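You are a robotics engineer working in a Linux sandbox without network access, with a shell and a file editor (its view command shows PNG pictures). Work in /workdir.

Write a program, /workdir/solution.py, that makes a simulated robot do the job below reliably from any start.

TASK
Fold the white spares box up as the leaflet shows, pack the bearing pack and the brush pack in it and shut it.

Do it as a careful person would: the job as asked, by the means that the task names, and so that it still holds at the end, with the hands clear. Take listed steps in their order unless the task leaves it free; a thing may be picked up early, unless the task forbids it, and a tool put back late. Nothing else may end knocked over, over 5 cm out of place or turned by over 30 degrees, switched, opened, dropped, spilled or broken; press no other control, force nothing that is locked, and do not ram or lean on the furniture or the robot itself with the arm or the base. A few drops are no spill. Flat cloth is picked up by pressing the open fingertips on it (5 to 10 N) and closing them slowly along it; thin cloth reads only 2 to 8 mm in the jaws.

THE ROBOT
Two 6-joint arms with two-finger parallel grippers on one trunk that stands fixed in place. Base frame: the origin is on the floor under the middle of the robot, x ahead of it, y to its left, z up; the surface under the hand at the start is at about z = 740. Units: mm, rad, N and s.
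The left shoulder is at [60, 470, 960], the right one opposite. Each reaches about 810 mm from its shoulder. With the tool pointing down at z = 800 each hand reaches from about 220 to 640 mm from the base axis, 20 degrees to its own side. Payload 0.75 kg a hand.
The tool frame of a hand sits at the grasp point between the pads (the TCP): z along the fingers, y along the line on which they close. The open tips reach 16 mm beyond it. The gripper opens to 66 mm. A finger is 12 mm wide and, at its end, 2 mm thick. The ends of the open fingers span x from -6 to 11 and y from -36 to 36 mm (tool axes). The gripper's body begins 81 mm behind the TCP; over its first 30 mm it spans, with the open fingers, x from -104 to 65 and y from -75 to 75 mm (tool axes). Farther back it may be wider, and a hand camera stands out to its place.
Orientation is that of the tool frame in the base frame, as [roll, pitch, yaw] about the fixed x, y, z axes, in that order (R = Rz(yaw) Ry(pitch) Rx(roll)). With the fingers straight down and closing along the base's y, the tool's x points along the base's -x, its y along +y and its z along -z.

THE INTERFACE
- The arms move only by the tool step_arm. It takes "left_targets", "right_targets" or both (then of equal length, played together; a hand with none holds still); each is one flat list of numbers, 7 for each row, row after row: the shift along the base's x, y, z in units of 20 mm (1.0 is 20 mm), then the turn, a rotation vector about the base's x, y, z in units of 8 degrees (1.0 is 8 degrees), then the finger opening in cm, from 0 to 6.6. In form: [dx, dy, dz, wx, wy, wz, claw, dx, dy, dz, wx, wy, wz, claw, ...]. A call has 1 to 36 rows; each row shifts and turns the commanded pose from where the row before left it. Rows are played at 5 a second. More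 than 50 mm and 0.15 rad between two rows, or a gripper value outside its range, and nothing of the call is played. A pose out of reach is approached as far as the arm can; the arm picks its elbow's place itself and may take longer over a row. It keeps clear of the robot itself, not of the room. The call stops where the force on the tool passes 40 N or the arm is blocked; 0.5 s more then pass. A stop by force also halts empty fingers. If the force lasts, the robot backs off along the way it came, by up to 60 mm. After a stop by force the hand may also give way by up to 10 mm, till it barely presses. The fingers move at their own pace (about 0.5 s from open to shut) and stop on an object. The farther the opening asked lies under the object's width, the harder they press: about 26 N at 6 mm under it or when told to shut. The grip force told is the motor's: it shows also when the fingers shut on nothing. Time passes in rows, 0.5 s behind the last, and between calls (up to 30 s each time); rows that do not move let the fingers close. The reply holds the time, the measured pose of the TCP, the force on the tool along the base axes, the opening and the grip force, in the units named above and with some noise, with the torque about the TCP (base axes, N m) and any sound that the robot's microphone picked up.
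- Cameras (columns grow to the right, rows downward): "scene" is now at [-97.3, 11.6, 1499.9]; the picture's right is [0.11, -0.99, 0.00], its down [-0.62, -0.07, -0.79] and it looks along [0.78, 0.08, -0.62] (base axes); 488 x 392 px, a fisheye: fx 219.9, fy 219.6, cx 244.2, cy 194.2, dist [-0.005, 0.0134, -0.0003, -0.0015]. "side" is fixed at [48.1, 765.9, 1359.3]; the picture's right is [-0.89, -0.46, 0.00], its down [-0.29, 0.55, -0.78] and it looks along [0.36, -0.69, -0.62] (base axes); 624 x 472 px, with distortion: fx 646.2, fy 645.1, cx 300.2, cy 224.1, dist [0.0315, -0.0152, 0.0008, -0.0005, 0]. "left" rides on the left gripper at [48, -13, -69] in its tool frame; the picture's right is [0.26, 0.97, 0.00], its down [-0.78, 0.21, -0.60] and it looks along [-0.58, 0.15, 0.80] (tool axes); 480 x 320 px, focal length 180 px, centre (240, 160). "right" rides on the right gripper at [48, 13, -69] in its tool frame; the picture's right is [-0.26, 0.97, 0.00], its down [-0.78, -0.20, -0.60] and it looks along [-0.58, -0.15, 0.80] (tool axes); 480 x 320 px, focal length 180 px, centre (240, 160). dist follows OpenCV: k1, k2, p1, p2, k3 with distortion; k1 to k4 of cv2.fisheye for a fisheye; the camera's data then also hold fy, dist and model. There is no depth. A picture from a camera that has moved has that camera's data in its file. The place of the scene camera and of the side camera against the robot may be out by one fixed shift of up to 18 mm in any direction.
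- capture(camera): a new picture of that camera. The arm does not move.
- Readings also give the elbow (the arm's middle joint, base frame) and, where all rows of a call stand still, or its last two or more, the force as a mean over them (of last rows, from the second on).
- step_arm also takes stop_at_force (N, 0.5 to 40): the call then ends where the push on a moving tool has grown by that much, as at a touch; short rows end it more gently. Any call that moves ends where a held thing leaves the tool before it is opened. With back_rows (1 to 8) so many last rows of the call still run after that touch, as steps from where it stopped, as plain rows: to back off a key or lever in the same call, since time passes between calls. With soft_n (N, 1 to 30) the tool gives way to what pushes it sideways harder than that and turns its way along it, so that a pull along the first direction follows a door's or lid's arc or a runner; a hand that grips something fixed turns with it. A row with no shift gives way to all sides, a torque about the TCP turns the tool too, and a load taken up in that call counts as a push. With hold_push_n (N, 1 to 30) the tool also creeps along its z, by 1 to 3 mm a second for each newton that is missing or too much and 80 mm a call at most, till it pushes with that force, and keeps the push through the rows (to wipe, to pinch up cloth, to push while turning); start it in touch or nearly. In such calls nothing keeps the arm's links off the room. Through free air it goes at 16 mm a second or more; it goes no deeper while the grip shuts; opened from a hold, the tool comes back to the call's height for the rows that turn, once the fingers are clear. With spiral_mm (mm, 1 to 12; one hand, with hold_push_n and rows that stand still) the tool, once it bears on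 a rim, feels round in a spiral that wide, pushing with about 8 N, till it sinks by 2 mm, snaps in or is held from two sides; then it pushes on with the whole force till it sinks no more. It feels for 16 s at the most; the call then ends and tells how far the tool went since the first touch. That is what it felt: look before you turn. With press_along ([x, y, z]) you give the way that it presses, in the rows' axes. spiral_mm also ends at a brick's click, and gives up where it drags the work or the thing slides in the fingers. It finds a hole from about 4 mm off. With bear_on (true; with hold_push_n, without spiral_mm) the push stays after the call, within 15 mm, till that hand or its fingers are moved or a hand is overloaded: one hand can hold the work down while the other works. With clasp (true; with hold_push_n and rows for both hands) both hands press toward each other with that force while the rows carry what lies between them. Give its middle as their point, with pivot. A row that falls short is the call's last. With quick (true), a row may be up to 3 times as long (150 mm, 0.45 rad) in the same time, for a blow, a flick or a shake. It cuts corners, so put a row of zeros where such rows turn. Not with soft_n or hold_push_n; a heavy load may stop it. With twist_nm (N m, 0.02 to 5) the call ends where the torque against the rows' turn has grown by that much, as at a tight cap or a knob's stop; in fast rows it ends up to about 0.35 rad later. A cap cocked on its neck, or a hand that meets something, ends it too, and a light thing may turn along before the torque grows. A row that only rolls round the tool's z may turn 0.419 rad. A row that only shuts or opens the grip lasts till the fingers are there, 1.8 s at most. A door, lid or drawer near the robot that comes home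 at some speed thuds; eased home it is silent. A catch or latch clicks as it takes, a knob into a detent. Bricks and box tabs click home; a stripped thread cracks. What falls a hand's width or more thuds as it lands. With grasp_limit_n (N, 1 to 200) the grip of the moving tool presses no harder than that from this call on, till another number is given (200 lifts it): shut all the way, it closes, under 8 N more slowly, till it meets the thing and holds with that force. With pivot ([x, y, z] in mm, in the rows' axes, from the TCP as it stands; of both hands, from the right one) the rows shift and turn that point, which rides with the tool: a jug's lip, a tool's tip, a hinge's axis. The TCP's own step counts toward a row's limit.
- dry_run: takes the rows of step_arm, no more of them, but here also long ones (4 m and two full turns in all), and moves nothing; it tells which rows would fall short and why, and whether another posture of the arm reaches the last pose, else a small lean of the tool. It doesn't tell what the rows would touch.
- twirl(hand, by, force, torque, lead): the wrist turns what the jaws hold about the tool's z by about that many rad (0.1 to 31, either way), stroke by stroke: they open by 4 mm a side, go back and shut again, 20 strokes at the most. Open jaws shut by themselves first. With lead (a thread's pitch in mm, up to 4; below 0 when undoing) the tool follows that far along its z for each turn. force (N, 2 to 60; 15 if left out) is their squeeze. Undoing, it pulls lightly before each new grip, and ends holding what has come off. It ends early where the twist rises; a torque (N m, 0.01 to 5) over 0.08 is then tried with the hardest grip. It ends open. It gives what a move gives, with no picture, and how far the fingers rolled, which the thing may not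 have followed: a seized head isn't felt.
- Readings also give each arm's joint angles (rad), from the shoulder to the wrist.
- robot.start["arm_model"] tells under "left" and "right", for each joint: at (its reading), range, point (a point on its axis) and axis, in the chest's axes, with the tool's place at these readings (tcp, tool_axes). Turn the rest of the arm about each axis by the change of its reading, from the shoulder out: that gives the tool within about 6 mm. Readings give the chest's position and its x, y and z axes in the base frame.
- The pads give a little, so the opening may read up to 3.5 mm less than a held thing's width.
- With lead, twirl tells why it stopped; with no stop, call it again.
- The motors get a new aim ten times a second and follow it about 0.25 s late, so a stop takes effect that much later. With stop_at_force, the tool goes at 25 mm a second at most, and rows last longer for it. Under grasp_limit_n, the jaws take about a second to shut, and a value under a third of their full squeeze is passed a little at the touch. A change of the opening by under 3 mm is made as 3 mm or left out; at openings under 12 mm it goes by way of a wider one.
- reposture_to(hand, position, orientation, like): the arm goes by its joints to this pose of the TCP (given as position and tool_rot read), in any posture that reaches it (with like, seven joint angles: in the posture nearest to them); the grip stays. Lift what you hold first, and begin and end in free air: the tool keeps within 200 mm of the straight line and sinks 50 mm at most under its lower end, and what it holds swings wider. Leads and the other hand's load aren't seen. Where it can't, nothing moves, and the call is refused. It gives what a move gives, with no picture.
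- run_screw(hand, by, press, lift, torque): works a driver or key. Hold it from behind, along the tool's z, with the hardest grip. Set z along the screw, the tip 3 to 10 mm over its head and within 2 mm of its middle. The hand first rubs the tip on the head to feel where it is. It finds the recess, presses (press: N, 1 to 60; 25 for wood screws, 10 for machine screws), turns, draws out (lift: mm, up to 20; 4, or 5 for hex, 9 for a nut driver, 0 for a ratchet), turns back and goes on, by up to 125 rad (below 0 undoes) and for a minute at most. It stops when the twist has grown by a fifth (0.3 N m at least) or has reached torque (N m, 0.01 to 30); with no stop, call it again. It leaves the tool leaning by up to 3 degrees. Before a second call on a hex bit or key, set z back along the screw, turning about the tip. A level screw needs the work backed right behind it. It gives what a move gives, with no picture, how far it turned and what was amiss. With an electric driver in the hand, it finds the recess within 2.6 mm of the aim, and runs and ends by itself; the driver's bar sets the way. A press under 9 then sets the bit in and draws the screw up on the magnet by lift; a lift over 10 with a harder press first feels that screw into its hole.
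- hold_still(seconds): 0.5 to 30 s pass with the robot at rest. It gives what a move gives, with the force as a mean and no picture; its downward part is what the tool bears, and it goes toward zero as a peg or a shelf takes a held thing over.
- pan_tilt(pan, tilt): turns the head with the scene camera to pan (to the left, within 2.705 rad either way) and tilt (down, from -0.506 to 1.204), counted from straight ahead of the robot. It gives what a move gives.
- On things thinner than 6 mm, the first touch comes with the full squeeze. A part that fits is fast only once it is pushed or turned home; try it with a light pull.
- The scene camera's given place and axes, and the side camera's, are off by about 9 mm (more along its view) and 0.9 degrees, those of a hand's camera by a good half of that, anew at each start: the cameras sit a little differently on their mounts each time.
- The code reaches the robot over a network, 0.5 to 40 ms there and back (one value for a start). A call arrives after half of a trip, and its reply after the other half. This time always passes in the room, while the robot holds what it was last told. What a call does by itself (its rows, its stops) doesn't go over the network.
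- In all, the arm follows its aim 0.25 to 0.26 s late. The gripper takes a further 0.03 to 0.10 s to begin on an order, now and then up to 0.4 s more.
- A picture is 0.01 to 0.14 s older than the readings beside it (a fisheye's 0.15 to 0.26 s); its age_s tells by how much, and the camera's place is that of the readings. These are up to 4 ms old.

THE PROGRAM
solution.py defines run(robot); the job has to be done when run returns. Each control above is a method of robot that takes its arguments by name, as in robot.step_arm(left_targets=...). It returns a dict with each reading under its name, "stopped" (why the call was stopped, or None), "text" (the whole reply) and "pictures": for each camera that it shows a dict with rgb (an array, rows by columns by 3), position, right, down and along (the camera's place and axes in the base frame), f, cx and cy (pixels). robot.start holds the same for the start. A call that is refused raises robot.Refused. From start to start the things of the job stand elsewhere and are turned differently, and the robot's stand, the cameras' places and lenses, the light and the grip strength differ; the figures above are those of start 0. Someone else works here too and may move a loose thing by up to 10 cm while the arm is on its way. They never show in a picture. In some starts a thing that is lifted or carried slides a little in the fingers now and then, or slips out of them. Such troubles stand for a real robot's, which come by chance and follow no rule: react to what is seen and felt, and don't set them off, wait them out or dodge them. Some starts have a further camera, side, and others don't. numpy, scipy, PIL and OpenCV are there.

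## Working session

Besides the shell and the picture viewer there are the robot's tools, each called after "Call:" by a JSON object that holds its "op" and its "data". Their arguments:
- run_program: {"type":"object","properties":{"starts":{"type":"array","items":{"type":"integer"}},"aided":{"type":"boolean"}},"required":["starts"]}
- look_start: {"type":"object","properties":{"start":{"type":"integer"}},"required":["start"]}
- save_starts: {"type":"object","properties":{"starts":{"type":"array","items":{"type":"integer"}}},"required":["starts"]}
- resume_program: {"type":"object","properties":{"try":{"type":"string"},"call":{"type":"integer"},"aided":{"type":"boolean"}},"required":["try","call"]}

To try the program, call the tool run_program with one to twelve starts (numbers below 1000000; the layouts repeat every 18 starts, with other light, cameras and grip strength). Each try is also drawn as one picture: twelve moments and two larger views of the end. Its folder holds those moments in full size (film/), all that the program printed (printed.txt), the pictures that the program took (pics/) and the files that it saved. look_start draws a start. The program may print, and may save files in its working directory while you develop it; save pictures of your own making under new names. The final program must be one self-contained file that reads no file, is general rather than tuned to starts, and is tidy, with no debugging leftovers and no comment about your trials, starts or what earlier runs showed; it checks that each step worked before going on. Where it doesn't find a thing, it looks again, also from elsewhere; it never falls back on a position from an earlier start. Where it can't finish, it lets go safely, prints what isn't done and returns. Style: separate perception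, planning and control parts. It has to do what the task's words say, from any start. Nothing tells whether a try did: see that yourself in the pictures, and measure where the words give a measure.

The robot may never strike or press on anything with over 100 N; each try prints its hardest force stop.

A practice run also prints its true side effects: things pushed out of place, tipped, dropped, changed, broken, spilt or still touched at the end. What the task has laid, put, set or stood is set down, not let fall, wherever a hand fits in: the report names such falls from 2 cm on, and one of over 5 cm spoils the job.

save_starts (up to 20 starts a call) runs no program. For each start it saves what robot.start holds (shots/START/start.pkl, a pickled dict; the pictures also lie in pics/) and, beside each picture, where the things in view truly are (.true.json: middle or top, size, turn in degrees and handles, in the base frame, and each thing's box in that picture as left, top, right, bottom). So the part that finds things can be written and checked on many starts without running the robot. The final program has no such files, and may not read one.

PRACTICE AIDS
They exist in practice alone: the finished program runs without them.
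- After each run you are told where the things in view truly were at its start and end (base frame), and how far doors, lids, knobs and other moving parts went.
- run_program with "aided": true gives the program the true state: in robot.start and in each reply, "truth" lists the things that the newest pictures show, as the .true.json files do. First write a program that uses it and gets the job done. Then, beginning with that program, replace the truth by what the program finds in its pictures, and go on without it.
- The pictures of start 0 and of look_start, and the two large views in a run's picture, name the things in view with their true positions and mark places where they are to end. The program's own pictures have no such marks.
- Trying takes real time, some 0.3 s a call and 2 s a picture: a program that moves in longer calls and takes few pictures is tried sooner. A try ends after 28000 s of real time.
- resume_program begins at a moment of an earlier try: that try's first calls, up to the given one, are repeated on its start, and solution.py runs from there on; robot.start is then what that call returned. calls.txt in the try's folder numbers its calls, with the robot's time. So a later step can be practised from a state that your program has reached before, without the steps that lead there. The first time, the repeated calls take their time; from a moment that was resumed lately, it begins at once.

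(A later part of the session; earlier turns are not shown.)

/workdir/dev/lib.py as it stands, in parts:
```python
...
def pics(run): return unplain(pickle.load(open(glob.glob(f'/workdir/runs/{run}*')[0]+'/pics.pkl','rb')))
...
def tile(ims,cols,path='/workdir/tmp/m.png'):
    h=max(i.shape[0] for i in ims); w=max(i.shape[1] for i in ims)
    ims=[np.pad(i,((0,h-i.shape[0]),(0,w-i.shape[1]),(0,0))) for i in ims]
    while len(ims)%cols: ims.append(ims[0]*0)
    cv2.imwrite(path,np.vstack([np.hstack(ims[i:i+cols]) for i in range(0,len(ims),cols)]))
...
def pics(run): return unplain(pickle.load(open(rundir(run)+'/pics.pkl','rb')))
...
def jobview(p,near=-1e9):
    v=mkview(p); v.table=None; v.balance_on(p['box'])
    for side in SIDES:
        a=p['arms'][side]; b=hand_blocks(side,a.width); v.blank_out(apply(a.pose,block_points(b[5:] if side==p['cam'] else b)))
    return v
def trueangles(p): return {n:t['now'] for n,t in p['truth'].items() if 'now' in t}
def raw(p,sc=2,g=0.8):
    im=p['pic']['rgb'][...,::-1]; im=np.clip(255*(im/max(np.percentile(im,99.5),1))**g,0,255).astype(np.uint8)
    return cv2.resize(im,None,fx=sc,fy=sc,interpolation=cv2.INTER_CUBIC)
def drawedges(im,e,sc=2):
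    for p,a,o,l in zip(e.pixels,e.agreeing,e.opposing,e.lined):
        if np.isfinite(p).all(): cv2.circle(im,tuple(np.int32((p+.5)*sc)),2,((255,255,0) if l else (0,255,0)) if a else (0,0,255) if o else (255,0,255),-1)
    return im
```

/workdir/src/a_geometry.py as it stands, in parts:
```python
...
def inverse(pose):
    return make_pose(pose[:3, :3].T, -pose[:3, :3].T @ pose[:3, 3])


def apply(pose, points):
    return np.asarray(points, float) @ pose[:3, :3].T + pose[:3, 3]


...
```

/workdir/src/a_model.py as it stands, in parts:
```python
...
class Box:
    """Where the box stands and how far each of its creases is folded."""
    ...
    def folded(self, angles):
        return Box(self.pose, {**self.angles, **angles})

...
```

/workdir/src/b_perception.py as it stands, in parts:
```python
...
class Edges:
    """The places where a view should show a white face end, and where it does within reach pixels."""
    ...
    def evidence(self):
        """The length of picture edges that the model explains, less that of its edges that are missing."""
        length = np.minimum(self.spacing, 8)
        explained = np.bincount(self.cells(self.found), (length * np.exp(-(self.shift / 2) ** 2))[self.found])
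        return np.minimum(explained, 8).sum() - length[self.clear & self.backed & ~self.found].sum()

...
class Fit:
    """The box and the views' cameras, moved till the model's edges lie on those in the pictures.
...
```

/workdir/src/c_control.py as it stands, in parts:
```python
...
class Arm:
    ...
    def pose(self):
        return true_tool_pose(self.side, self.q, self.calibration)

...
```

```bash
cd /workdir && grep -n "CHECKPOINT\|FAIL\|>> look\|!!" runs/070_start180/log.txt | cut -c1-260 | tail -60
```

```text
48:#35 t57 r76 CHECKPOINT clear_packs  call 35
79:#66 t92 r125 CHECKPOINT fold_side left side call 66
97:#80 t118 r160   >> look  cpu0.3 (428.0,117.8,742.4,-9.6) err [-4.  -0.4  2.4  0.3] L=22/22
124:#102 t163 r221   >> look  cpu0.9 (427.9,117.6,742.4,-10.3) err [-5.7 -1.6  2.4 -0.1] L=112/82 LF=-6/-1 LB=-6/-1
125:#103 t164 r223 CHECKPOINT fold_side right side call 103
144:#118 t193 r256   >> look  cpu0.3 (422.8,121.0,742.4,-10.0) err [-6.2  0.2  2.4 -0.1] L=112/82 LF=-6/-1 LB=-6/-1 R=20/20
156:#126 t204 r271   FAIL in confirm left : the box isn't where it was
157:#126 t204 r271   FAIL in work  : the box isn't where it was
169:#135 t220 r291   >> look  cpu0.5 (423.2,117.9,742.4,-10.0) err [-5.6 -1.9  2.4 -0.2] L=112/82 LF=-6/-1 LB=-6/-1 R=20/20
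177:#140 t228 r300   >> look  cpu1.3 (423.3,115.6,742.4,-10.1) err [-5.5 -4.2  2.4 -0.2] L=111/82 LF=-9/-1 LB=-6/-1 R=20/20
179:#141 t230 r301 CHECKPOINT clear_packs  call 141
195:#153 t246 r318   >> look  cpu0.2 (399.5,89.5,742.4,1.2) err [-5.1 -1.5  2.4  1.1] L=112/83 LF=-8/-1 LB=-6/-1 R=19/20
220:#175 t294 r370   >> look  cpu0.5 (397.0,86.1,742.4,0.8) err [-5.8 -5.7  2.4 -0.6] L=112/82 LF=-8/-1 LB=-6/-1 R=88/85 RF=-7/-9 RB=-8/-9
223:#176 t296 r371 CHECKPOINT clear_packs  call 176
239:#188 t318 r394   >> look  cpu0.2 (402.0,-57.8,742.4,0.8) err [-6.8 -2.6  2.4 -0.6] L=112/83 LF=-8/-1 LB=-6/-1 R=85/85 RF=-8/-9 RB=-8/-9
256:#204 t350 r428   >> look  cpu0.3 (401.7,-56.6,742.4,1.4) err [-7.9 -3.2  2.4 -0.3] I=31/28 L=113/82 LF=-5/-1 LB=-5/-1 R=84/85 RF=-9/-9 RB=-8/-9
257:#205 t352 r428 CHECKPOINT fold_ear left front ear 89 call 205
288:#229 t403 r482   >> look  cpu2.9 (401.2,-57.3,742.4,0.6) err [-7.4 -1.3  2.4 -0.3] I=31/28 L=113/83 LF=-4/89 LB=-3/-1 R=85/85 RF=-9/-9 RB=-9/-9
297:#235 t417 r496   >> look  cpu1.7 (403.4,-59.1,742.4,0.5) err [-5.2 -3.1  2.4 -0.4] I=32/28 L=113/83 LF=-7/89 LB=-2/-1 R=87/85 RF=-7/-9 RB=-8/-9
311:#245 t431 r512   FAIL in work  : the right hand doesn't hold what it should
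323:#254 t447 r527   >> look  cpu0.6 (399.4,-56.4,742.4,0.9) err [-9.2  0.2  2.4 -0.2] I=32/28 L=112/83 LF=-3/89 LB=-4/-1 R=85/85 RF=-7/-9 RB=-9/-9
331:#259 t454 r536   >> look  cpu1.7 (402.6,-60.0,742.4,0.5) err [-6.  -3.4  2.4 -0.5] I=32/28 L=112/83 LF=-7/89 LB=-2/-1 R=86/85 RF=-7/-9 RB=-9/-9
345:#269 t468 r549   FAIL in work  : the right hand doesn't hold what it should
361:#281 t490 r569   >> look  cpu1.7 (402.3,-57.7,742.4,0.6) err [-5.3 -3.3  2.4 -0.4] I=32/28 L=111/83 LF=-7/89 LB=-2/-1 R=87/85 RF=-6/-9 RB=-9/-9
370:#287 t504 r579   >> look  cpu1.7 (402.0,-57.5,742.4,0.6) err [-5.6 -3.1  2.4 -0.4] I=31/28 L=111/83 LF=-7/89 LB=-1/-1 R=87/85 RF=-6/-9 RB=-9/-9
384:#297 t518 r593   FAIL in work  : the right hand doesn't hold what it should
396:#306 t534 r611   >> look  cpu0.6 (402.4,-58.4,742.4,0.5) err [-6.4 -3.4  2.4 -0.2] I=32/28 L=111/83 LF=-3/89 LB=-4/-1 R=85/85 RF=-6/-9 RB=-9/-9
404:#311 t541 r618   >> look  cpu1.6 (402.5,-58.8,742.4,0.5) err [-6.3 -3.8  2.4 -0.2] I=32/28 L=111/83 LF=-7/89 LB=-2/-1 R=86/85 RF=-7/-9 RB=-9/-9
418:#321 t555 r631   FAIL in work  : the right hand doesn't hold what it should
434:#333 t577 r648   >> look  cpu1.6 (404.9,-59.8,742.4,0.5) err [-5.3 -3.4  2.4 -0.4] I=32/28 L=111/83 LF=-7/89 LB=-2/-0 R=86/85 RF=-6/-9 RB=-9/-9
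443:#339 t590 r661   >> look  cpu1.7 (404.2,-60.1,742.4,0.4) err [-6.  -3.7  2.4 -0.4] I=31/28 L=111/83 LF=-6/89 LB=-2/-0 R=86/85 RF=-7/-9 RB=-9/-9
457:#349 t604 r675   FAIL in work  : the right hand doesn't hold what it should
473:#361 t627 r694   >> look  cpu1.7 (404.3,-60.5,742.4,0.3) err [-5.9 -3.3  2.4 -0.4] I=31/28 L=111/83 LF=-6/89 LB=-1/-0 R=86/85 RF=-7/-9 RB=-9/-9
482:#367 t640 r704   >> look  cpu1.8 (403.6,-58.0,742.4,0.3) err [-6.6 -0.8  2.4 -0.4] I=31/28 L=111/83 LF=-5/89 LB=-2/-0 R=86/85 RF=-7/-9 RB=-9/-9
483:#367 t640 r704   FAIL in fold_ear left front ear 89 : the left front ear doesn't stay in: the right hand doesn't hold what it should
```

```bash
cd /workdir && cat src/b_perception.py
```

```text
# ------------------------------------------------------------------------------------------------
# Perception: cameras and colours
# ------------------------------------------------------------------------------------------------

CAMERA_MOUNTS = {
    "left": make_pose(Rotation.from_matrix(np.array(
        [[0.2559, 0.9667, 0.0], [-0.7759, 0.2055, -0.5965], [-0.5767, 0.1526, 0.8026]]).T).as_matrix(),
        (47.9, -12.6, -70.2)),
    "right": make_pose(Rotation.from_matrix(np.array(
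        [[-0.2559, 0.9667, 0.0], [-0.7759, -0.2055, -0.5965], [-0.5767, -0.1526, 0.8026]]).T).as_matrix(),
        (47.8, 12.7, -68.8))}
# Joint offsets, the camera's shift and turn on its mount, and a shift of the whole arm.
CALIBRATION_SPREAD = np.array([0.03] * 3 + [0.08] * 3 + [6.0] * 3 + [0.008] * 3 + [2.0] * 3)


def true_tool_pose(side, q, calibration):
    pose = tool_pose(side, q + calibration[:6])
    pose[:3, 3] += calibration[12:15]
    return pose


def true_camera_pose(side, q, calibration):
    return true_tool_pose(side, q, calibration) @ nudged(CAMERA_MOUNTS[side], calibration[6:12])


class View:
    """A white-balanced picture with its lens, its camera's pose and what is known of the table."""

    def __init__(self, picture, pose=None, table=None):
        self.table = table
        axes = np.array([picture["right"], picture["down"], picture["along"]], float).T
        self.pose = make_pose(Rotation.from_matrix(axes).as_matrix(), picture["position"]) if pose is None else pose
        self.focal = np.array([picture["f"], picture.get("fy", picture["f"])])
        self.centre = np.array([picture["cx"], picture["cy"]])
        self.fisheye = picture["dist"] if picture.get("model") == "fisheye" else None
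        self.image = cv2.GaussianBlur(picture["rgb"].astype(np.float32), (0, 0), 0.7)
        brightness = self.image.sum(2)
        self.image /= np.maximum(np.median(self.image[brightness >= np.percentile(brightness, 96)], 0), 1)

    def balance_on(self, box):
        """Takes the white from the brighter half of the board, where the picture shows it."""
        middles = [(corners + corners.mean(0)) / 2 for corners in box.corners()]
        colours = self.colours(self.project(np.vstack(middles)))
        colours = colours[is_board(colours)]
        if len(colours) >= 12:
            self.image /= np.median(colours[colours.sum(1) >= np.median(colours.sum(1))], 0)

    def blank_out(self, solids):
        """Marks as unknown what is dark within these convex solids, each given by points on it."""
        hidden = np.zeros(self.image.shape[:2], np.uint8)
        for pixels in self.project(solids):
            pixels = pixels[np.isfinite(pixels[:, 0])]
            if len(pixels) > 2:
                cv2.fillConvexPoly(hidden, cv2.convexHull(np.int32(np.clip(pixels, -9000, 9000))), 1)
        hidden &= (self.image.max(2) < 0.6) & ~is_table(self.image)
        hidden = cv2.morphologyEx(hidden, cv2.MORPH_OPEN, np.ones((3, 3), np.uint8))
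        self.image[cv2.dilate(hidden, np.ones((5, 5), np.uint8)) > 0] = np.nan

    def project(self, points):
        local = apply(inverse(self.pose), points)
        plane, depth = local[..., :2], local[..., 2:]
        if self.fisheye is None:
            return plane / np.where(depth > 5, depth, np.nan) * self.focal + self.centre
        radius = np.linalg.norm(plane, axis=-1, keepdims=True) + 1e-9
        angle = np.arctan2(radius, depth)
        bent = angle * np.polyval([*self.fisheye[::-1], 1], angle ** 2)
        return plane / radius * bent * self.focal + self.centre

    def colours(self, pixels):
        """The colours at these pixels; NaN outside the picture."""
        pixels = np.nan_to_num(pixels, nan=-9.0)
        return np.stack([map_coordinates(self.image[..., k], [pixels[..., 1], pixels[..., 0]],
                                         order=1, cval=np.nan) for k in range(3)], -1)

    def top_view(self, xs, ys):
        """The picture laid onto the table's plane; rows run along x and columns along y."""
        grid = np.stack([*np.meshgrid(xs, ys, indexing="ij"), np.full((len(xs), len(ys)), TABLE_Z)], -1)
        return np.nan_to_num(self.colours(self.project(grid)))

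    def against_table(self, points):
        """Which of these points are seen against the free part of the table."""
        return self.table is None or self.table.is_free(onto_table(self.pose, points))


def onto_table(camera, points):
    """The places on the table that these points hide from a camera in this pose."""
    eye = camera[:3, 3]
    return eye[:2] + (points[:, :2] - eye[:2]) * (eye[2] - TABLE_Z) / np.maximum(eye[2] - points[:, 2:], 20)


def is_board(colours):
    red, blue = colours[..., 0], colours[..., 2]
    return (red < 1.22 * blue) & (blue < 1.25 * red) & (blue > 0.36)


def is_table(colours):
    red, green, blue = np.moveaxis(colours, -1, 0)
    return (red > 1.3 * blue) & (red > 1.08 * green) & (red > 0.2) & (blue > 0.35 * red)


def is_pack(name, colours):
    red, green, blue = np.moveaxis(colours, -1, 0)
    if name == "bearing pack":
        return (blue > 1.35 * red) & (blue > 1.15 * green) & (blue > 0.2)
    return (green - blue > 0.63 * (red - blue)) & (blue < 0.7 * red) & (red > green) & (green > 0.25)


# ------------------------------------------------------------------------------------------------
# Perception: the box's place and folds from its edges
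# ------------------------------------------------------------------------------------------------

def find_box(view, box, yaws):
    """Searches the table for a box folded like this one; gives it and its match (1 at best)."""
    cell, half = 4.0, 100
    xs, ys = np.arange(-250, 1150, cell), np.arange(-850, 950, cell)
    top = view.top_view(xs, ys)
    contrast = is_board(top).astype(np.float32) - is_table(top)
    best = (-1.0, box)
    for yaw in yaws:
        turned = Box(flat_pose(*box.pose[:2, 3], yaw, box.pose[2, 3]), box.angles)
        shapes = [onto_table(view.pose, corners) for corners in turned.corners()]
        middle = (np.vstack(shapes).min(0) + np.vstack(shapes).max(0)) / 2
        inside = np.zeros((2 * half + 1,) * 2, np.uint8)
        for shape in shapes:
            cv2.fillConvexPoly(inside, np.int32(((shape - middle)[:, ::-1] / cell + half) * 16), 1, shift=4)
        inner = inside - cv2.erode(inside, np.ones((13, 13), np.uint8))
        rim = cv2.dilate(inside, np.ones((9, 9), np.uint8)) - inside
        score = cv2.matchTemplate(contrast, np.float32(inner / inner.sum() - rim / rim.sum()) / 2, cv2.TM_CCORR)
        row, column = np.unravel_index(score.argmax(), score.shape)
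        if score[row, column] > best[0]:
            turned.pose[:2, 3] += np.array([xs[row + half], ys[column + half]]) - middle
            best = (float(score[row, column]), turned)
    return best[1], best[0]


def first_hits(poses, eye, points):
    """Where the rays from the eye through points first meet the board (1 at the point), in the box frame."""
    first = np.full(len(points), np.inf)
    for name, panel in PANELS.items():
        to_flat = inverse(poses[name])
        origin = apply(to_flat, eye)
        rays = apply(to_flat, points) - origin
        for level in (0.0, BOARD):
            share = (level - origin[2]) / (rays[:, 2] + 1e-9)
            hit = (share > 0) & (panel.outside(origin + share[:, None] * rays) < 0)
            first = np.where(hit, np.minimum(first, share), first)
    return first


class Edges:
    """The places where a view should show a white face end, and where it does within reach pixels."""

    def __init__(self, view, box, reach):
        poses = panel_poses(box.angles)
        eye = apply(inverse(box.pose), view.pose[:3, 3])
        parts = []
        for name in PANELS:
            rim, pose = RIMS[name], poses[name]
            upper = apply(inverse(pose), eye)[2] > BOARD / 2
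            parts.append((apply(pose, rim.points + Z * BOARD * upper), rim.normals @ pose[:3, :3].T,
                          np.tile(pose[:3, 2], (len(rim.cut), 1)), rim.cut, np.full(len(rim.cut), name)))
        points, outward, face, cut, owners = map(np.concatenate, zip(*parts))
        along = np.cross(face, outward)
        away = np.cross(along, points - eye)
        away *= (np.sign((away * outward).sum(1)) / np.linalg.norm(away, axis=1))[:, None]
        distance = np.linalg.norm(points - eye, axis=1)
        pixel = distance / view.focal[0]
        hits = first_hits(poses, eye, np.vstack([points + k * pixel[:, None] * away for k in (0, -2, 2.5)]))
        at, inside, beyond = hits.reshape(3, -1)
        cut_width = cut * BOARD * ((eye - points) * outward).sum(1) / distance / pixel
        shown = (np.minimum(at, inside) > 1 - 12 / distance) & np.isfinite(inside)
        self.lined = (cut_width > 1.2) & np.isfinite(beyond)
        keep = shown & (self.lined | np.isinf(beyond))
        self.lined, self.owners, self.points, self.away = (v[keep] for v in (self.lined, owners, points, away))
        self.poses, self.eye = poses, eye
        facing = np.abs(((eye - points) * face).sum(1) / distance)[keep]
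        self.backed = self.lined | view.against_table(apply(box.pose, self.points))
        self.telling = self.backed & ~self.lined & (facing > 0.12)
        pixels, ahead, aside = (view.project(apply(box.pose, self.points + step))
                                for step in (0, along[keep], self.away))
        normal = (ahead - pixels)[:, ::-1] * [-1, 1]
        self.spacing = RIM_SPACING * np.linalg.norm(normal, axis=1)
        normal /= np.linalg.norm(normal, axis=1)[:, None]
        gain = ((aside - pixels) * normal).sum(1)
        self.pixels, self.normal, self.gain = pixels, normal * np.sign(gain)[:, None], np.abs(gain)
        self.search(view, reach)

    def search(self, view, reach):
        """Finds the strongest drop from white to table or cut edge along each normal."""
        offsets = np.arange(-reach - 4.5, reach + 4.6, 0.5)
        profile = view.colours(self.pixels[:, None] + offsets[:, None] * self.normal[:, None])
        white = np.nan_to_num(profile[..., 2] - 0.5 * profile[..., 0])
        board, table = is_board(profile), is_table(profile)
        fall = white[:, 7:-9] - white[:, 9:-7]
        fits = board[:, 3:-13] & (table[:, 14:-2] | table[:, 16:] | self.lined[:, None] & board[:, 16:])
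        strength = (fall * fits)[:, 1:-1]
        peak = (strength * np.exp(-0.5 * (offsets[9:-9] / reach) ** 2)).argmax(1)
        before, top, after = (fall[np.arange(len(peak)), peak + k] for k in range(3))
        vertex = np.clip((before - after) / (before - 2 * top + after - 1e-6), -2, 2)
        self.shift = offsets[9:-9][peak] + 0.25 * vertex
        self.found = strength.max(1, initial=0) > 0.025
        middle = len(offsets) // 2
        self.clear = (board | table)[:, [middle - 6, middle + 8]].all(1)

    @property
    def agreeing(self):
        return self.found & (np.abs(self.shift) < 1.5)

    @property
    def opposing(self):
        return self.clear & self.telling & ~self.agreeing

    def cells(self, chosen):
        """For each chosen point, the number of the small square of the picture that it lies in."""
        return np.unique(np.int32(self.pixels[chosen] // 4) @ [1, 4096], return_inverse=True)[1]

    def evidence(self):
        """The length of picture edges that the model explains, less that of its edges that are missing."""
        length = np.minimum(self.spacing, 8)
        explained = np.bincount(self.cells(self.found), (length * np.exp(-(self.shift / 2) ** 2))[self.found])
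        return np.minimum(explained, 8).sum() - length[self.clear & self.backed & ~self.found].sum()

    def slopes(self, names):
        """Pixels along the normals per unit of the box's x, y, yaw, these folds and the camera's pose."""
        columns = [self.away[:, 0], self.away[:, 1], np.cross(self.points, self.away)[:, 2]]
        for name in names:
            pose, panel = self.poses[name], PANELS[name]
            moved = np.isin(self.owners, [other for other in PANELS if name in lineage(other)])
            swing = np.cross(self.points - apply(pose, panel.hinge), self.away) @ (pose[:3, :3] @ panel.axis)
            columns.append(moved * np.radians(swing))
        camera = -np.c_[self.away, np.cross(self.points - self.eye, self.away)]
        return np.c_[np.column_stack(columns), camera] * self.gain[:, None]


class Fit:
    """The box and the views' cameras, moved till the model's edges lie on those in the pictures.

    The spreads tell how far the box's place, each named fold and the cameras may be off.
    The views' poses are changed in place.
    """

    def __init__(self, views, box, place_spread, fold_spreads, camera_spread):
        self.box, self.names = box, list(fold_spreads)
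        self.shared = 3 + len(self.names)
        self.spreads = np.r_[place_spread, place_spread, place_spread / 200, list(fold_spreads.values()),
                             np.tile(camera_spread * np.array([1, 1, 1, 0.004, 0.004, 0.004]), len(views))]
        self.change = np.zeros(len(self.spreads))
        widest = max(place_spread, camera_spread, *fold_spreads.values())
        for reach in (36, 26, 18, 12, 8, 5, 3, 3):
            if reach <= max(2.5 * widest, 5):
                self.improve(views, reach)
        self.edges = [Edges(view, self.box, 3) for view in views]
        self.agreeing = sum(len(set(edges.cells(edges.agreeing))) for edges in self.edges)
        self.opposing = sum(len(set(edges.cells(edges.opposing))) for edges in self.edges)

    def good(self, doubt=0.4):
        """Whether enough edges agree, and at most this share of that number is missing."""
        return self.agreeing >= 30 and self.opposing < doubt * self.agreeing

    def improve(self, views, reach):
        slopes, shifts = [], []
        for index, view in enumerate(views):
            edges = Edges(view, self.box, reach)
            own = edges.slopes(self.names)[edges.found]
            rows = np.zeros((len(own), len(self.spreads)))
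            rows[:, :self.shared] = own[:, :-6]
            rows[:, self.shared + 6 * index:][:, :6] = own[:, -6:]
            slopes.append(rows * self.spreads)
            shifts.append(edges.shift[edges.found])
        slopes, shifts = np.vstack(slopes), np.concatenate(shifts)
        step = np.zeros(len(self.spreads))
        for scale in np.geomspace(reach / 2, max(0.6, reach / 6), 5):
            weighted = slopes.T / (1 + ((shifts - slopes @ step) / scale) ** 2) / max(1, scale) ** 2
            self.information = weighted @ slopes + np.eye(len(step))
            step = np.linalg.solve(self.information, weighted @ shifts - self.change)
        self.change += step
        step = step * self.spreads
        for view, nudge in zip(views, step[self.shared:].reshape(-1, 6)):
            view.pose = self.box.pose @ nudged(inverse(self.box.pose) @ view.pose, nudge)
        self.box = Box(self.box.pose @ flat_pose(*step[:3], 0), self.box.angles)
        for name, more in zip(self.names, step[3:]):
            self.box.angles[name] += more

    def seen_from(self, view, camera, spot):
        """The box's level pose if the view was taken from this camera pose, true near a spot on the table."""
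        tilted = camera @ inverse(view.pose) @ self.box.pose
        local = apply(inverse(self.box.pose), spot)
        pose = flat_pose(0, 0, yaw_of(tilted), self.box.pose[2, 3])
        pose[:2, 3] = (apply(tilted, local) - apply(pose, local))[:2]
        return pose

    def camera_information(self):
        """What the last view alone tells about its camera's pose."""
        return (self.information[-6:, -6:] - 0.99 * np.eye(6)) / np.outer(self.spreads[-6:], self.spreads[-6:])


def best_folds(views, box, ranges):
    """The angles within these ranges at which the box explains the views best, and their lead over others."""
    grid = np.array(list(itertools.product(*(np.arange(low, high + 1, 2.0 + len(ranges))
                                             for low, high in ranges.values()))))
    scores = np.array([sum(Edges(view, box.folded(dict(zip(ranges, angles))), 3).evidence() for view in views)
                       for angles in grid])
    scores -= np.minimum(np.abs(grid - [box.angles[name] for name in ranges]).max(1) / 4, 6)
    best = grid[scores.argmax()]
    return dict(zip(ranges, best)), scores.max() - scores[np.abs(grid - best).max(1) > 10].max()


def calibrate(sightings, box, calibrations):
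    """Fits both arms' calibrations and the box's pose to (side, joints, camera pose, information)."""
    count = len(CALIBRATION_SPREAD)
    wobble = np.diag(np.array([0.5] * 3 + [0.003] * 3) ** 2)
    weights = [np.linalg.cholesky(np.linalg.inv(0.5 * np.linalg.inv(information) + wobble)).T
               for *_, information in sightings]

    def unpack(values):
        arms = {side: values[4 + k * count:4 + (k + 1) * count] * CALIBRATION_SPREAD
                for k, side in enumerate(SIDES)}
        return flat_pose(values[0], values[1], values[2] / 200, values[3]), arms

    def misses(values):
        pose, arms = unpack(values)
        to_box = inverse(pose)
        seen = [weight @ step_between(camera, to_box @ true_camera_pose(side, q, arms[side]))
                for (side, q, camera, _), weight in zip(sightings, weights)]
        return np.concatenate([*seen, values[4:], (values[:2] - box[:2, 3]) / 15, [(values[3] - TABLE_Z) / 2]])

    start = np.concatenate([[box[0, 3], box[1, 3], yaw_of(box) * 200, box[2, 3]],
                            *(calibrations[side] / CALIBRATION_SPREAD for side in SIDES)])
    fit = least_squares(misses, start, loss="soft_l1", f_scale=2.0, max_nfev=12, x_scale="jac")
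    return *unpack(fit.x), np.linalg.norm(fit.fun[:6 * len(sightings)].reshape(-1, 6), axis=1)


# ------------------------------------------------------------------------------------------------
# Perception: the packs and the table
# ------------------------------------------------------------------------------------------------

def shape_moments(polygon):
    """The middle, the direction of the long axis and the area of a polygon's convex hull."""
    moments = cv2.moments(cv2.convexHull(np.float32(polygon)))
    area = max(moments["m00"], 1e-6)
    axis = np.arctan2(2 * moments["mu11"], moments["mu20"] - moments["mu02"]) / 2
    return np.array([moments["m10"], moments["m01"]]) / area, axis, area


def find_pack(view, name, low, high, cell, level=TABLE_Z):
    """The pose of a pack that lies at level between two corners of the table; None if it isn't seen."""
    xs, ys = np.arange(low[0], high[0], cell), np.arange(low[1], high[1], cell)
    mask = np.uint8(is_pack(name, view.top_view(xs, ys)))
    mask = cv2.morphologyEx(mask, cv2.MORPH_CLOSE, np.ones((int(12 / cell) | 1,) * 2, np.uint8))
    mask = cv2.morphologyEx(mask, cv2.MORPH_OPEN, np.ones((int(6 / cell) | 1,) * 2, np.uint8))
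    best = (0.45, None)
    for contour in cv2.findContours(mask, cv2.RETR_EXTERNAL, cv2.CHAIN_APPROX_SIMPLE)[0]:
        middle, axis, area = shape_moments(contour[:, 0, ::-1] * cell + [xs[0], ys[0]])
        place, yaw = middle, axis
        for _ in range(3):
            corners = apply(flat_pose(*place, yaw, level), cuboid_corners(PACK_SIZES[name]))
            drawn_middle, drawn_axis, drawn_area = shape_moments(onto_table(view.pose, corners))
            place, yaw = place + 0.9 * (middle - drawn_middle), yaw + wrap(2 * (axis - drawn_axis)) / 2
        likeness = min(area / drawn_area, drawn_area / area)
        if likeness > best[0]:
            best = (likeness, flat_pose(*place, wrap(2 * yaw) / 2, level))
    return best[1]


class Table:
    """The free part of the table: x from its front edge to what stands at the back, y from its right edge."""

    def __init__(self, view, blank):
        cell = 4.0
        xs, ys = np.arange(180, 900, cell), np.arange(-700, 400, cell)
        top = view.top_view(xs, ys)
        bare = is_table(top)
        front = bare[:, (ys > -400) & (ys < 300)].mean(1)
        self.near = xs[np.argmax(np.minimum(front[:-3], front[3:]) > 0.2)] + 12
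        right = bare[(xs > self.near + 20) & (xs < self.near + 250)].mean(0)
        self.right = ys[np.argmax(np.minimum(right[:-5], right[5:]) > 0.4)]
        other = np.uint8(~bare & (top.min(2) > 0.5))
        for corners in blank.corners():
            outline = np.int32((corners[:, 1::-1] - [ys[0], xs[0]]) / cell)
            cv2.fillConvexPoly(other, outline, 0)
            cv2.polylines(other, [outline], True, 0, 7)
        other = cv2.morphologyEx(other, cv2.MORPH_OPEN, np.ones((5, 5), np.uint8))
        rows, columns = np.nonzero(other[:, ys > -300] & (xs > self.near + 250)[:, None])
        self.ys, self.far = ys[ys > -300], np.full((ys > -300).sum(), xs[-1])
        np.minimum.at(self.far, columns, xs[rows])

    def is_free(self, places):
        return (places[:, 0] > self.near) & (places[:, 0] < np.interp(places[:, 1], self.ys, self.far) - 25)

    def room_behind(self, points):
        """How far these points lie in front of what stands at the back of the table."""
        return (np.interp(points[:, 1], self.ys, self.far) - points[:, 0]).min()
```

```bash
cd /workdir && sed -n 108,126p runs/070_start180/log.txt | cut -c1-220; cat tmp/t33.py; ls runs/070_start180 runs/070_start180/pics | head -40
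```

```text
#89 t131 r178       fit 41 32
#89 t131 r178   >> confirm left cpu0.1 (428.0,117.8,742.4,-9.6) err [-4.6 -1.2  2.4  0.5] L=22/22
#90 t132 r179      free  l tip[-113.8   58.1   10.5] lag[-2.   0.1  0.9] F[ 1. -2.  2.] w65.6 |  
#91 t137 r186      TOUCH  l tip[-18.3  57.   30.5] lag[-0.7 -1.   3.2] F[-10.   4.   6.] w65.9 | L=136 LB=-2 LF=-2 
#92 t137 r187      free  l tip[-17.1  57.   29.6] lag[ 0.5 -1.   2.2] F[-5.  1.  9.] w65.9 |  
#93 t138 r188      free  l tip[-16.1  57.5  28.4] lag[ 1.5 -0.5  1. ] F[-1. -2. 11.] w65.9 |  
#94 t139 r189      free  l tip[-16.5  57.6  28. ] lag[ 1.1 -0.4  0.7] F[ 3. -2. 10.] w65.9 |  
#96 t150 r205      TOUCH  l tip[-66.   60.9  37.9] lag[ 1.   2.9 -2.5] F[ 5. -3. -2.] w65.6 | L=83 LB=-1 LF=-1 
#97 t152 r207      free  l tip[-68.8  60.3 126.7] lag[-1.8  2.3 -3.6] F[-1.  0. -3.] w65.6 |  
#98 t155 r212      free  l tip[-171.9  258.   241.3] lag[ 1.3  1.  -0.2] F[ 4. -0.  2.] w65.6 |  
#99 t156 r214      free  r tip[ -2.4 -63.4  91.6] lag[-2.4  1.6 -3.4] F[-1. -0. -2.] w0.0 |  
#100 t160 r218      free  r tip[ -37.1 -532.6  244.6] lag[ 3.  -0.7  3. ] F[3. 2. 1.] w0.0 |  
#101 t163 r220      free  l tip[-153.5  101.6  195.8] lag[-0.7  3.7  2.5] F[ 3. -2.  1.] w65.6 |  
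#102 t163 r221       fit 212 16
#102 t163 r221       fit 201 13
#102 t163 r221       fit 200 14
#102 t163 r221   >> look  cpu0.9 (427.9,117.6,742.4,-10.3) err [-5.7 -1.6  2.4 -0.1] L=112/82 LF=-6/-1 LB=-6/-1
#103 t164 r223 CHECKPOINT fold_side right side call 103
#103 t164 r223 -- lift right side
import sys; sys.path.insert(0,'/workdir/dev')
from lib import *
ims=[]
for run,n,name in (('068_start167',435,'left lid wing'),('068_start170',474,'right lid wing'),('068_start170',480,'right lid wing'),('068_start170',476,'right lid wing'),('068_start176',512,'lid flap'),('068_start179',515,'right lid wing')):
    P=pics(run); p=[p for p in P if p['n']<=n and p['cam']!='scene'][-1]
    v=jobview(p); A={**p['box'].angles,**{k:a for k,a in trueangles(p).items() if k in('back wall','lid','lid flap','left lid wing','right lid wing')}}
    f=Fit([v],Box(p['box'].pose,A),12,{'back wall':1},0.4); b=f.box
    print(run,p['n'],p['cam'],'eye',apply(inverse(b.pose),v.pose[:3,3]).round(),'true',round(A[name]),' '.join('%d:%.0f'%(a,Edges(v,b.folded({name:a}),3).evidence()) for a in range(0,112,8)), 'T:%.0f'%Edges(v,b,3).evidence())
    ims.append(drawedges(raw(p),Edges(v,b,3))[:440,120:840])
tile(ims,2)
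runs/070_start180:
calls.txt
ck_103.pkl
ck_141.pkl
ck_176.pkl
ck_205.pkl
ck_35.pkl
ck_66.pkl
film
film.png
log.txt
pics
pics.pkl
printed.txt
rec.pkl
solution.py

runs/070_start180/pics:
000_left.json
000_left.png
000_right.json
000_right.png
000_scene.json
000_scene.png
000_side.json
000_side.png
003_scene.json
003_scene.png
005_left.json
005_left.png
008_left.json
008_left.png
010_left.json
010_left.png
013_left.json
013_left.png
016_left.json
016_left.png
018_left.json
018_left.png
```

```bash
cd /workdir && cat dev/trace.py dev/wrap.py | head -220
```

```text
TRACE_REPORT=['look','confirm','calibrate_arms','locate_pack','find_blank','sight_blank','is_packed']
TRACE_SAVE=['clear_packs','fold_side','fold_ear','fold_front','fold_back_wall','fold_wing','fold_lid_flap','pack','shut']
TRACE_PLAIN=['lift','work','shift_box','let_go','carry_pack','hover_over_pack']


# ================= DEV WRAPPER =================
import pickle, time, traceback, glob, os
np.set_printoptions(suppress=True,precision=1,linewidth=220)
SHORT={'left side':'L','right side':'R','left front ear':'LF','right front ear':'RF','left back ear':'LB','right back ear':'RB','front wall':'F','wall top':'T','inner wall':'I','back wall':'B','lid':'D','left lid wing':'LW','right lid wing':'RW','lid flap':'K'}
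class Stop(Exception): pass
class Proxy:
    def __init__(s,robot):
        s._r=robot; s.start=robot.start; s.Refused=robot.Refused; s.n=0; s.pics=[]; s.th={}; s.tag=''; s.f=open('log.txt','w'); s.last=robot.start; s.upd(robot.start); s.job=None; s.t0=time.time(); s.rec=[]
    def upd(s,r):
        for t in r.get('truth') or []: s.th[t['name'].replace('white spares box ','')]=dict(t,n=s.n)
    def log(s,*a): print(f"#{s.n} t{s.last.get('clock',0):.0f} r{time.time()-s.t0:.0f}",*a,file=s.f,flush=True)
    def angles(s): return ' '.join(f"{SHORT.get(n,n)}={t['now']:.0f}" for n,t in s.th.items() if 'now' in t and abs(t['now'])>0.5)
    def truebox(s):
        th=s.th; P={'left side':(-81.5,0),'right side':(81.5,0),'front wall':(0,-81.5),'back wall':(0,81.5),'white spares box':(0,0)}
        ks=[k for k in P if k in th]
        if not ks: return None
        n=max(th[k]['n'] for k in ks); ks=[k for k in ks if th[k]['n']==n]
        if len(ks)<2:
            b=th['white spares box']; return flat_pose(b['centre'][0],b['centre'][1],np.radians(b['yaw']),740)
        A=np.array([P[k] for k in ks]); B=np.array([th[k].get('pivot',th[k]['centre'])[:2] for k in ks])
        a=A-A.mean(0); b=B-B.mean(0); yaw=np.arctan2((a[:,0]*b[:,1]-a[:,1]*b[:,0]).sum(),(a*b).sum())
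        return flat_pose(*(B.mean(0)-turn(Z*yaw)[:2,:2]@A.mean(0)),yaw,740)
    def __getattr__(s,name):
        if name.startswith('__'): raise AttributeError(name)
        def call(**k):
            r=getattr(s._r,name)(**k); s.n+=1; s.upd(r)
            if name=='capture':
                j=s.job; c=k['camera']
                s.pics.append(dict(tag=s.tag,cam=c,n=s.n,pic=r['pictures'][c],truth=copy.deepcopy(s.th),box=copy.deepcopy(j.box),scene_pose=j.scene_pose,
                    arms={h:copy.deepcopy(j.hands[h]) for h in SIDES}))
            elif name!='dry_run':
                s.last=r; s.rec.append((s.n,name,k,{a:b for a,b in r.items() if a not in('pictures','truth')}))
                extra=[l for l in r['text'].split('\n') if not l.startswith(('clock','left_','right_','chest','head','left joints','right joints','stops so far'))]
                if extra: s.log('   !!',*extra)
            return r
        return call
def pstr(P): return '-' if P is None else f"({P[0,3]:.1f},{P[1,3]:.1f},{P[2,3]:.1f},{np.degrees(yaw_of(P)):.1f})"
def plain(o):
    if isinstance(o,(Box,Arm,Table)): return {'__c':type(o).__name__,**{k:plain(v) for k,v in vars(o).items()}}
    if isinstance(o,dict): return {k:plain(v) for k,v in o.items()}
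    if isinstance(o,list): return [plain(v) for v in o]
    return o
def unplain(o):
    if isinstance(o,dict):
        d={k:unplain(v) for k,v in o.items()}
        if '__c' in d:
            c=globals()[d.pop('__c')]; x=c.__new__(c); vars(x).update(d); return x
        return d
    if isinstance(o,list): return [unplain(v) for v in o]
    return o
class DevJob(Job):
    depth=0
    def __init__(s,robot):
        r=Proxy(robot); super().__init__(r); r.job=s; s.log=r.log
        move=s.hands.move
        def logged(free=True,options=None,**paths):
            ok=move(free,options,**paths)
            Ti=inverse(s.box.pose) if s.box else np.eye(4); o=''
            for h in paths:
                a=s.hands[h]; tip=apply(Ti,tip_of(a.pose))
                o+=f" {h[0]} tip{tip} lag{tip-apply(Ti,tip_of(a.target))} F{(Ti[:3,:3]@a.force).round()} w{a.width:.1f}"
            s.log('    ','free' if free else 'TOUCH',o,'|',r.angles() if not free else '', '' if ok else 'STOPPED')
            return ok
        s.hands.move=logged
    def stages(s): return super().stages()[SKIP:]
    def report(s,tag):
        r=s.robot; tb=r.truebox(); d=''
        if tb is not None and s.box is not None: d=str((step_between(tb,s.box.pose)*[1,1,1,57,57,57])[[0,1,2,5]])
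        s.log('  >>',tag,pstr(s.box.pose) if s.box else '','err',d,' '.join(f"{SHORT[n]}={a:.0f}/{r.th.get(n,{}).get('now',np.nan):.0f}" for n,a in (s.box.angles.items() if s.box else ()) if n in SHORT and (abs(a)>0.5 or abs(r.th.get(n,{}).get('now',0))>2)))
    def save(s,name):
        s.hands.wait(0.5)
        d={k:v for k,v in vars(s).items() if k not in('robot','hands','planner','log')}
        pickle.dump(plain(dict(job=d,arms=s.hands.arms,table=s.planner.table,n=s.robot.n,th=s.robot.th)),open(f"ck_{s.robot.n}.pkl",'wb')); s.log('CHECKPOINT',name,'call',s.robot.n)
    def load(s,run,n):
        d=unplain(pickle.load(open(f'/workdir/runs/{run}/ck_{n}.pkl','rb')))
        vars(s).update(d['job']); s.hands.arms=d['arms']; s.planner.table=d['table']; s.robot.n=d['n']; s.robot.th=d['th']
    def finish(s):
        pickle.dump(plain(s.robot.pics),open('pics.pkl','wb')); pickle.dump(s.robot.rec,open('rec.pkl','wb'))
def traced(name,report=False,save=False):
    f=getattr(Job,name,None)
    if f is None: return
    def g(s,*a,**k):
        tag=name+' '+' '.join(str(x) for x in a if isinstance(x,(str,int,float)))
        s.robot.tag=tag
        if save:
            if STOP and tag.startswith(STOP): s.save(tag); raise Stop()
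            s.save(tag)
        elif not report: s.log('--',tag)
        t=time.process_time()
        try: out=f(s,*a,**k)
        except Failure as e: s.log('  FAIL in',tag,':',e); raise
        if report: s.report(tag+(' cpu%.1f'%(time.process_time()-t))+(' -> '+pstr(out) if isinstance(out,np.ndarray) and out.shape==(4,4) else ''))
        return out
    setattr(DevJob,name,g)
for _n in TRACE_REPORT: traced(_n,report=True)
for _n in TRACE_SAVE: traced(_n,save=True)
for _n in TRACE_PLAIN: traced(_n)
_Fit=Fit.__init__
def _fit(s,*a,**k):
    _Fit(s,*a,**k)
    if JOB: JOB[0].log('      fit',s.agreeing,s.opposing)
JOB=[]
Fit.__init__=_fit
_run=run
def run(robot):
    job=DevJob(robot); JOB[:]=[job]
    if RESUME:
        clock=lambda r,n:next(x[3]['clock'] for x in pickle.load(open(f'/workdir/runs/{r}/rec.pkl','rb')) if x[0]==n)
        job.load(*min(RESUME,key=lambda c:abs(clock(*c)-robot.start['clock'])))
    try:
        if 'experiment' in globals(): experiment(job)
        else: job.do_all()
    except Stop: job.log('STOP')
    except Exception: job.log(traceback.format_exc()[-1500:]); print('EXC')
    job.report('end')
    job.finish()
```

```bash
cd /workdir && cat dev/lib.py | head -80; cat > tmp/t36.py <<'E'
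import sys; sys.path.insert(0,'/workdir/dev')
from lib import *
ims=[]
for run,n,name in (('070_start180',102,'left side'),('070_start180',140,'left side'),('070_start180',229,'left side')):
    P=pics(run); p=[p for p in P if p['n']<=n and p['cam']!='scene'][-1]
    v=jobview(p); A={**p['box'].angles,**trueangles(p)}
    f=Fit([v],Box(p['box'].pose,A),12,{'left side':1},0.4); b=f.box
    print(run,p['n'],p['cam'],'eye',apply(inverse(b.pose),v.pose[:3,3]).round(),'true',round(A[name]),' '.join('%d:%.0f'%(a,Edges(v,b.folded({name:a}),3).evidence()) for a in range(60,116,3)), 'T:%.0f'%Edges(v,b,3).evidence(), f.agreeing,f.opposing)
    ims.append(drawedges(raw(p),Edges(v,b,3)))
    ims.append(drawedges(raw(p),Edges(v,b.folded({name:112}),3)))
tile(ims,2)
E
python tmp/t36.py
```

```text
import glob,pickle,time,sys
for _f in sorted(glob.glob('/workdir/src/*.py')):
    exec(compile(open(_f).read(),_f,'exec'))
np.set_printoptions(suppress=True,precision=1,linewidth=200)
SHORT={'left side':'L','right side':'R','left front ear':'LF','right front ear':'RF','left back ear':'LB','right back ear':'RB','front wall':'F','wall top':'T','inner wall':'I','back wall':'B','lid':'D','left lid wing':'LW','right lid wing':'RW','lid flap':'K'}
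LONG={v:k for k,v in SHORT.items()}
def unplain(o):
    if isinstance(o,dict):
        d={k:unplain(v) for k,v in o.items()}
        if '__c' in d:
            c=globals()[d.pop('__c')]; x=c.__new__(c); vars(x).update(d); return x
        return d
    if isinstance(o,list): return [unplain(v) for v in o]
    return o
def pics(run): return unplain(pickle.load(open(glob.glob(f'/workdir/runs/{run}*')[0]+'/pics.pkl','rb')))
def ck(run,n=None):
    fs=sorted(glob.glob(glob.glob(f'/workdir/runs/{run}*')[0]+f'/ck_{n or "*"}.pkl')); return unplain(pickle.load(open(fs[0],'rb')))
def pstr(P): return '-' if P is None else f"({P[0,3]:.1f},{P[1,3]:.1f},{P[2,3]:.1f},{np.degrees(yaw_of(P)):.1f})"
def mkview(p,scene_pose=None):
    c=p['cam']
    if c=='scene': return View(p['pic'],p['scene_pose'] if scene_pose is None else scene_pose)
    a=p['arms'][c]; return View(p['pic'],true_camera_pose(c,a.q,a.calibration))
def tile(ims,cols,path='/workdir/tmp/m.png'):
    h=max(i.shape[0] for i in ims); w=max(i.shape[1] for i in ims)
    ims=[np.pad(i,((0,h-i.shape[0]),(0,w-i.shape[1]),(0,0))) for i in ims]
    while len(ims)%cols: ims.append(ims[0]*0)
    cv2.imwrite(path,np.vstack([np.hstack(ims[i:i+cols]) for i in range(0,len(ims),cols)]))
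def rundir(run): return glob.glob(f'/workdir/runs/{run}')[0]
def pics(run): return unplain(pickle.load(open(rundir(run)+'/pics.pkl','rb')))
def pic(run,n): return next(p for p in pics(run) if p['n']==n)
def jobview(p,near=-1e9):
    v=mkview(p); v.table=None; v.balance_on(p['box'])
    for side in SIDES:
        a=p['arms'][side]; b=hand_blocks(side,a.width); v.blank_out(apply(a.pose,block_points(b[5:] if side==p['cam'] else b)))
    return v
def trueangles(p): return {n:t['now'] for n,t in p['truth'].items() if 'now' in t}
def raw(p,sc=2,g=0.8):
    im=p['pic']['rgb'][...,::-1]; im=np.clip(255*(im/max(np.percentile(im,99.5),1))**g,0,255).astype(np.uint8)
    return cv2.resize(im,None,fx=sc,fy=sc,interpolation=cv2.INTER_CUBIC)
def drawedges(im,e,sc=2):
    for p,a,o,l in zip(e.pixels,e.agreeing,e.opposing,e.lined):
        if np.isfinite(p).all(): cv2.circle(im,tuple(np.int32((p+.5)*sc)),2,((255,255,0) if l else (0,255,0)) if a else (0,0,255) if o else (255,0,255),-1)
    return im
070_start180 102 left eye [-240.  122.  238.] true 82 60:624 63:450 66:449 69:454 72:518 75:562 78:706 81:811 84:835 87:795 90:777 93:787 96:802 99:826 102:875 105:883 108:888 111:887 114:885 T:829 213 15
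070_start180 140 left eye [-74.  76. 294.] true 82 60:488 63:489 66:494 69:490 72:492 75:499 78:495 81:518 84:516 87:482 90:447 93:503 96:463 99:453 102:437 105:430 108:433 111:413 114:363 T:529 128 4
070_start180 229 left eye [-114.   64.  305.] true 83 60:365 63:326 66:298 69:273 72:273 75:264 78:294 81:505 84:602 87:480 90:339 93:324 96:310 99:330 102:371 105:435 108:429 111:432 114:430 T:613 161 31
```

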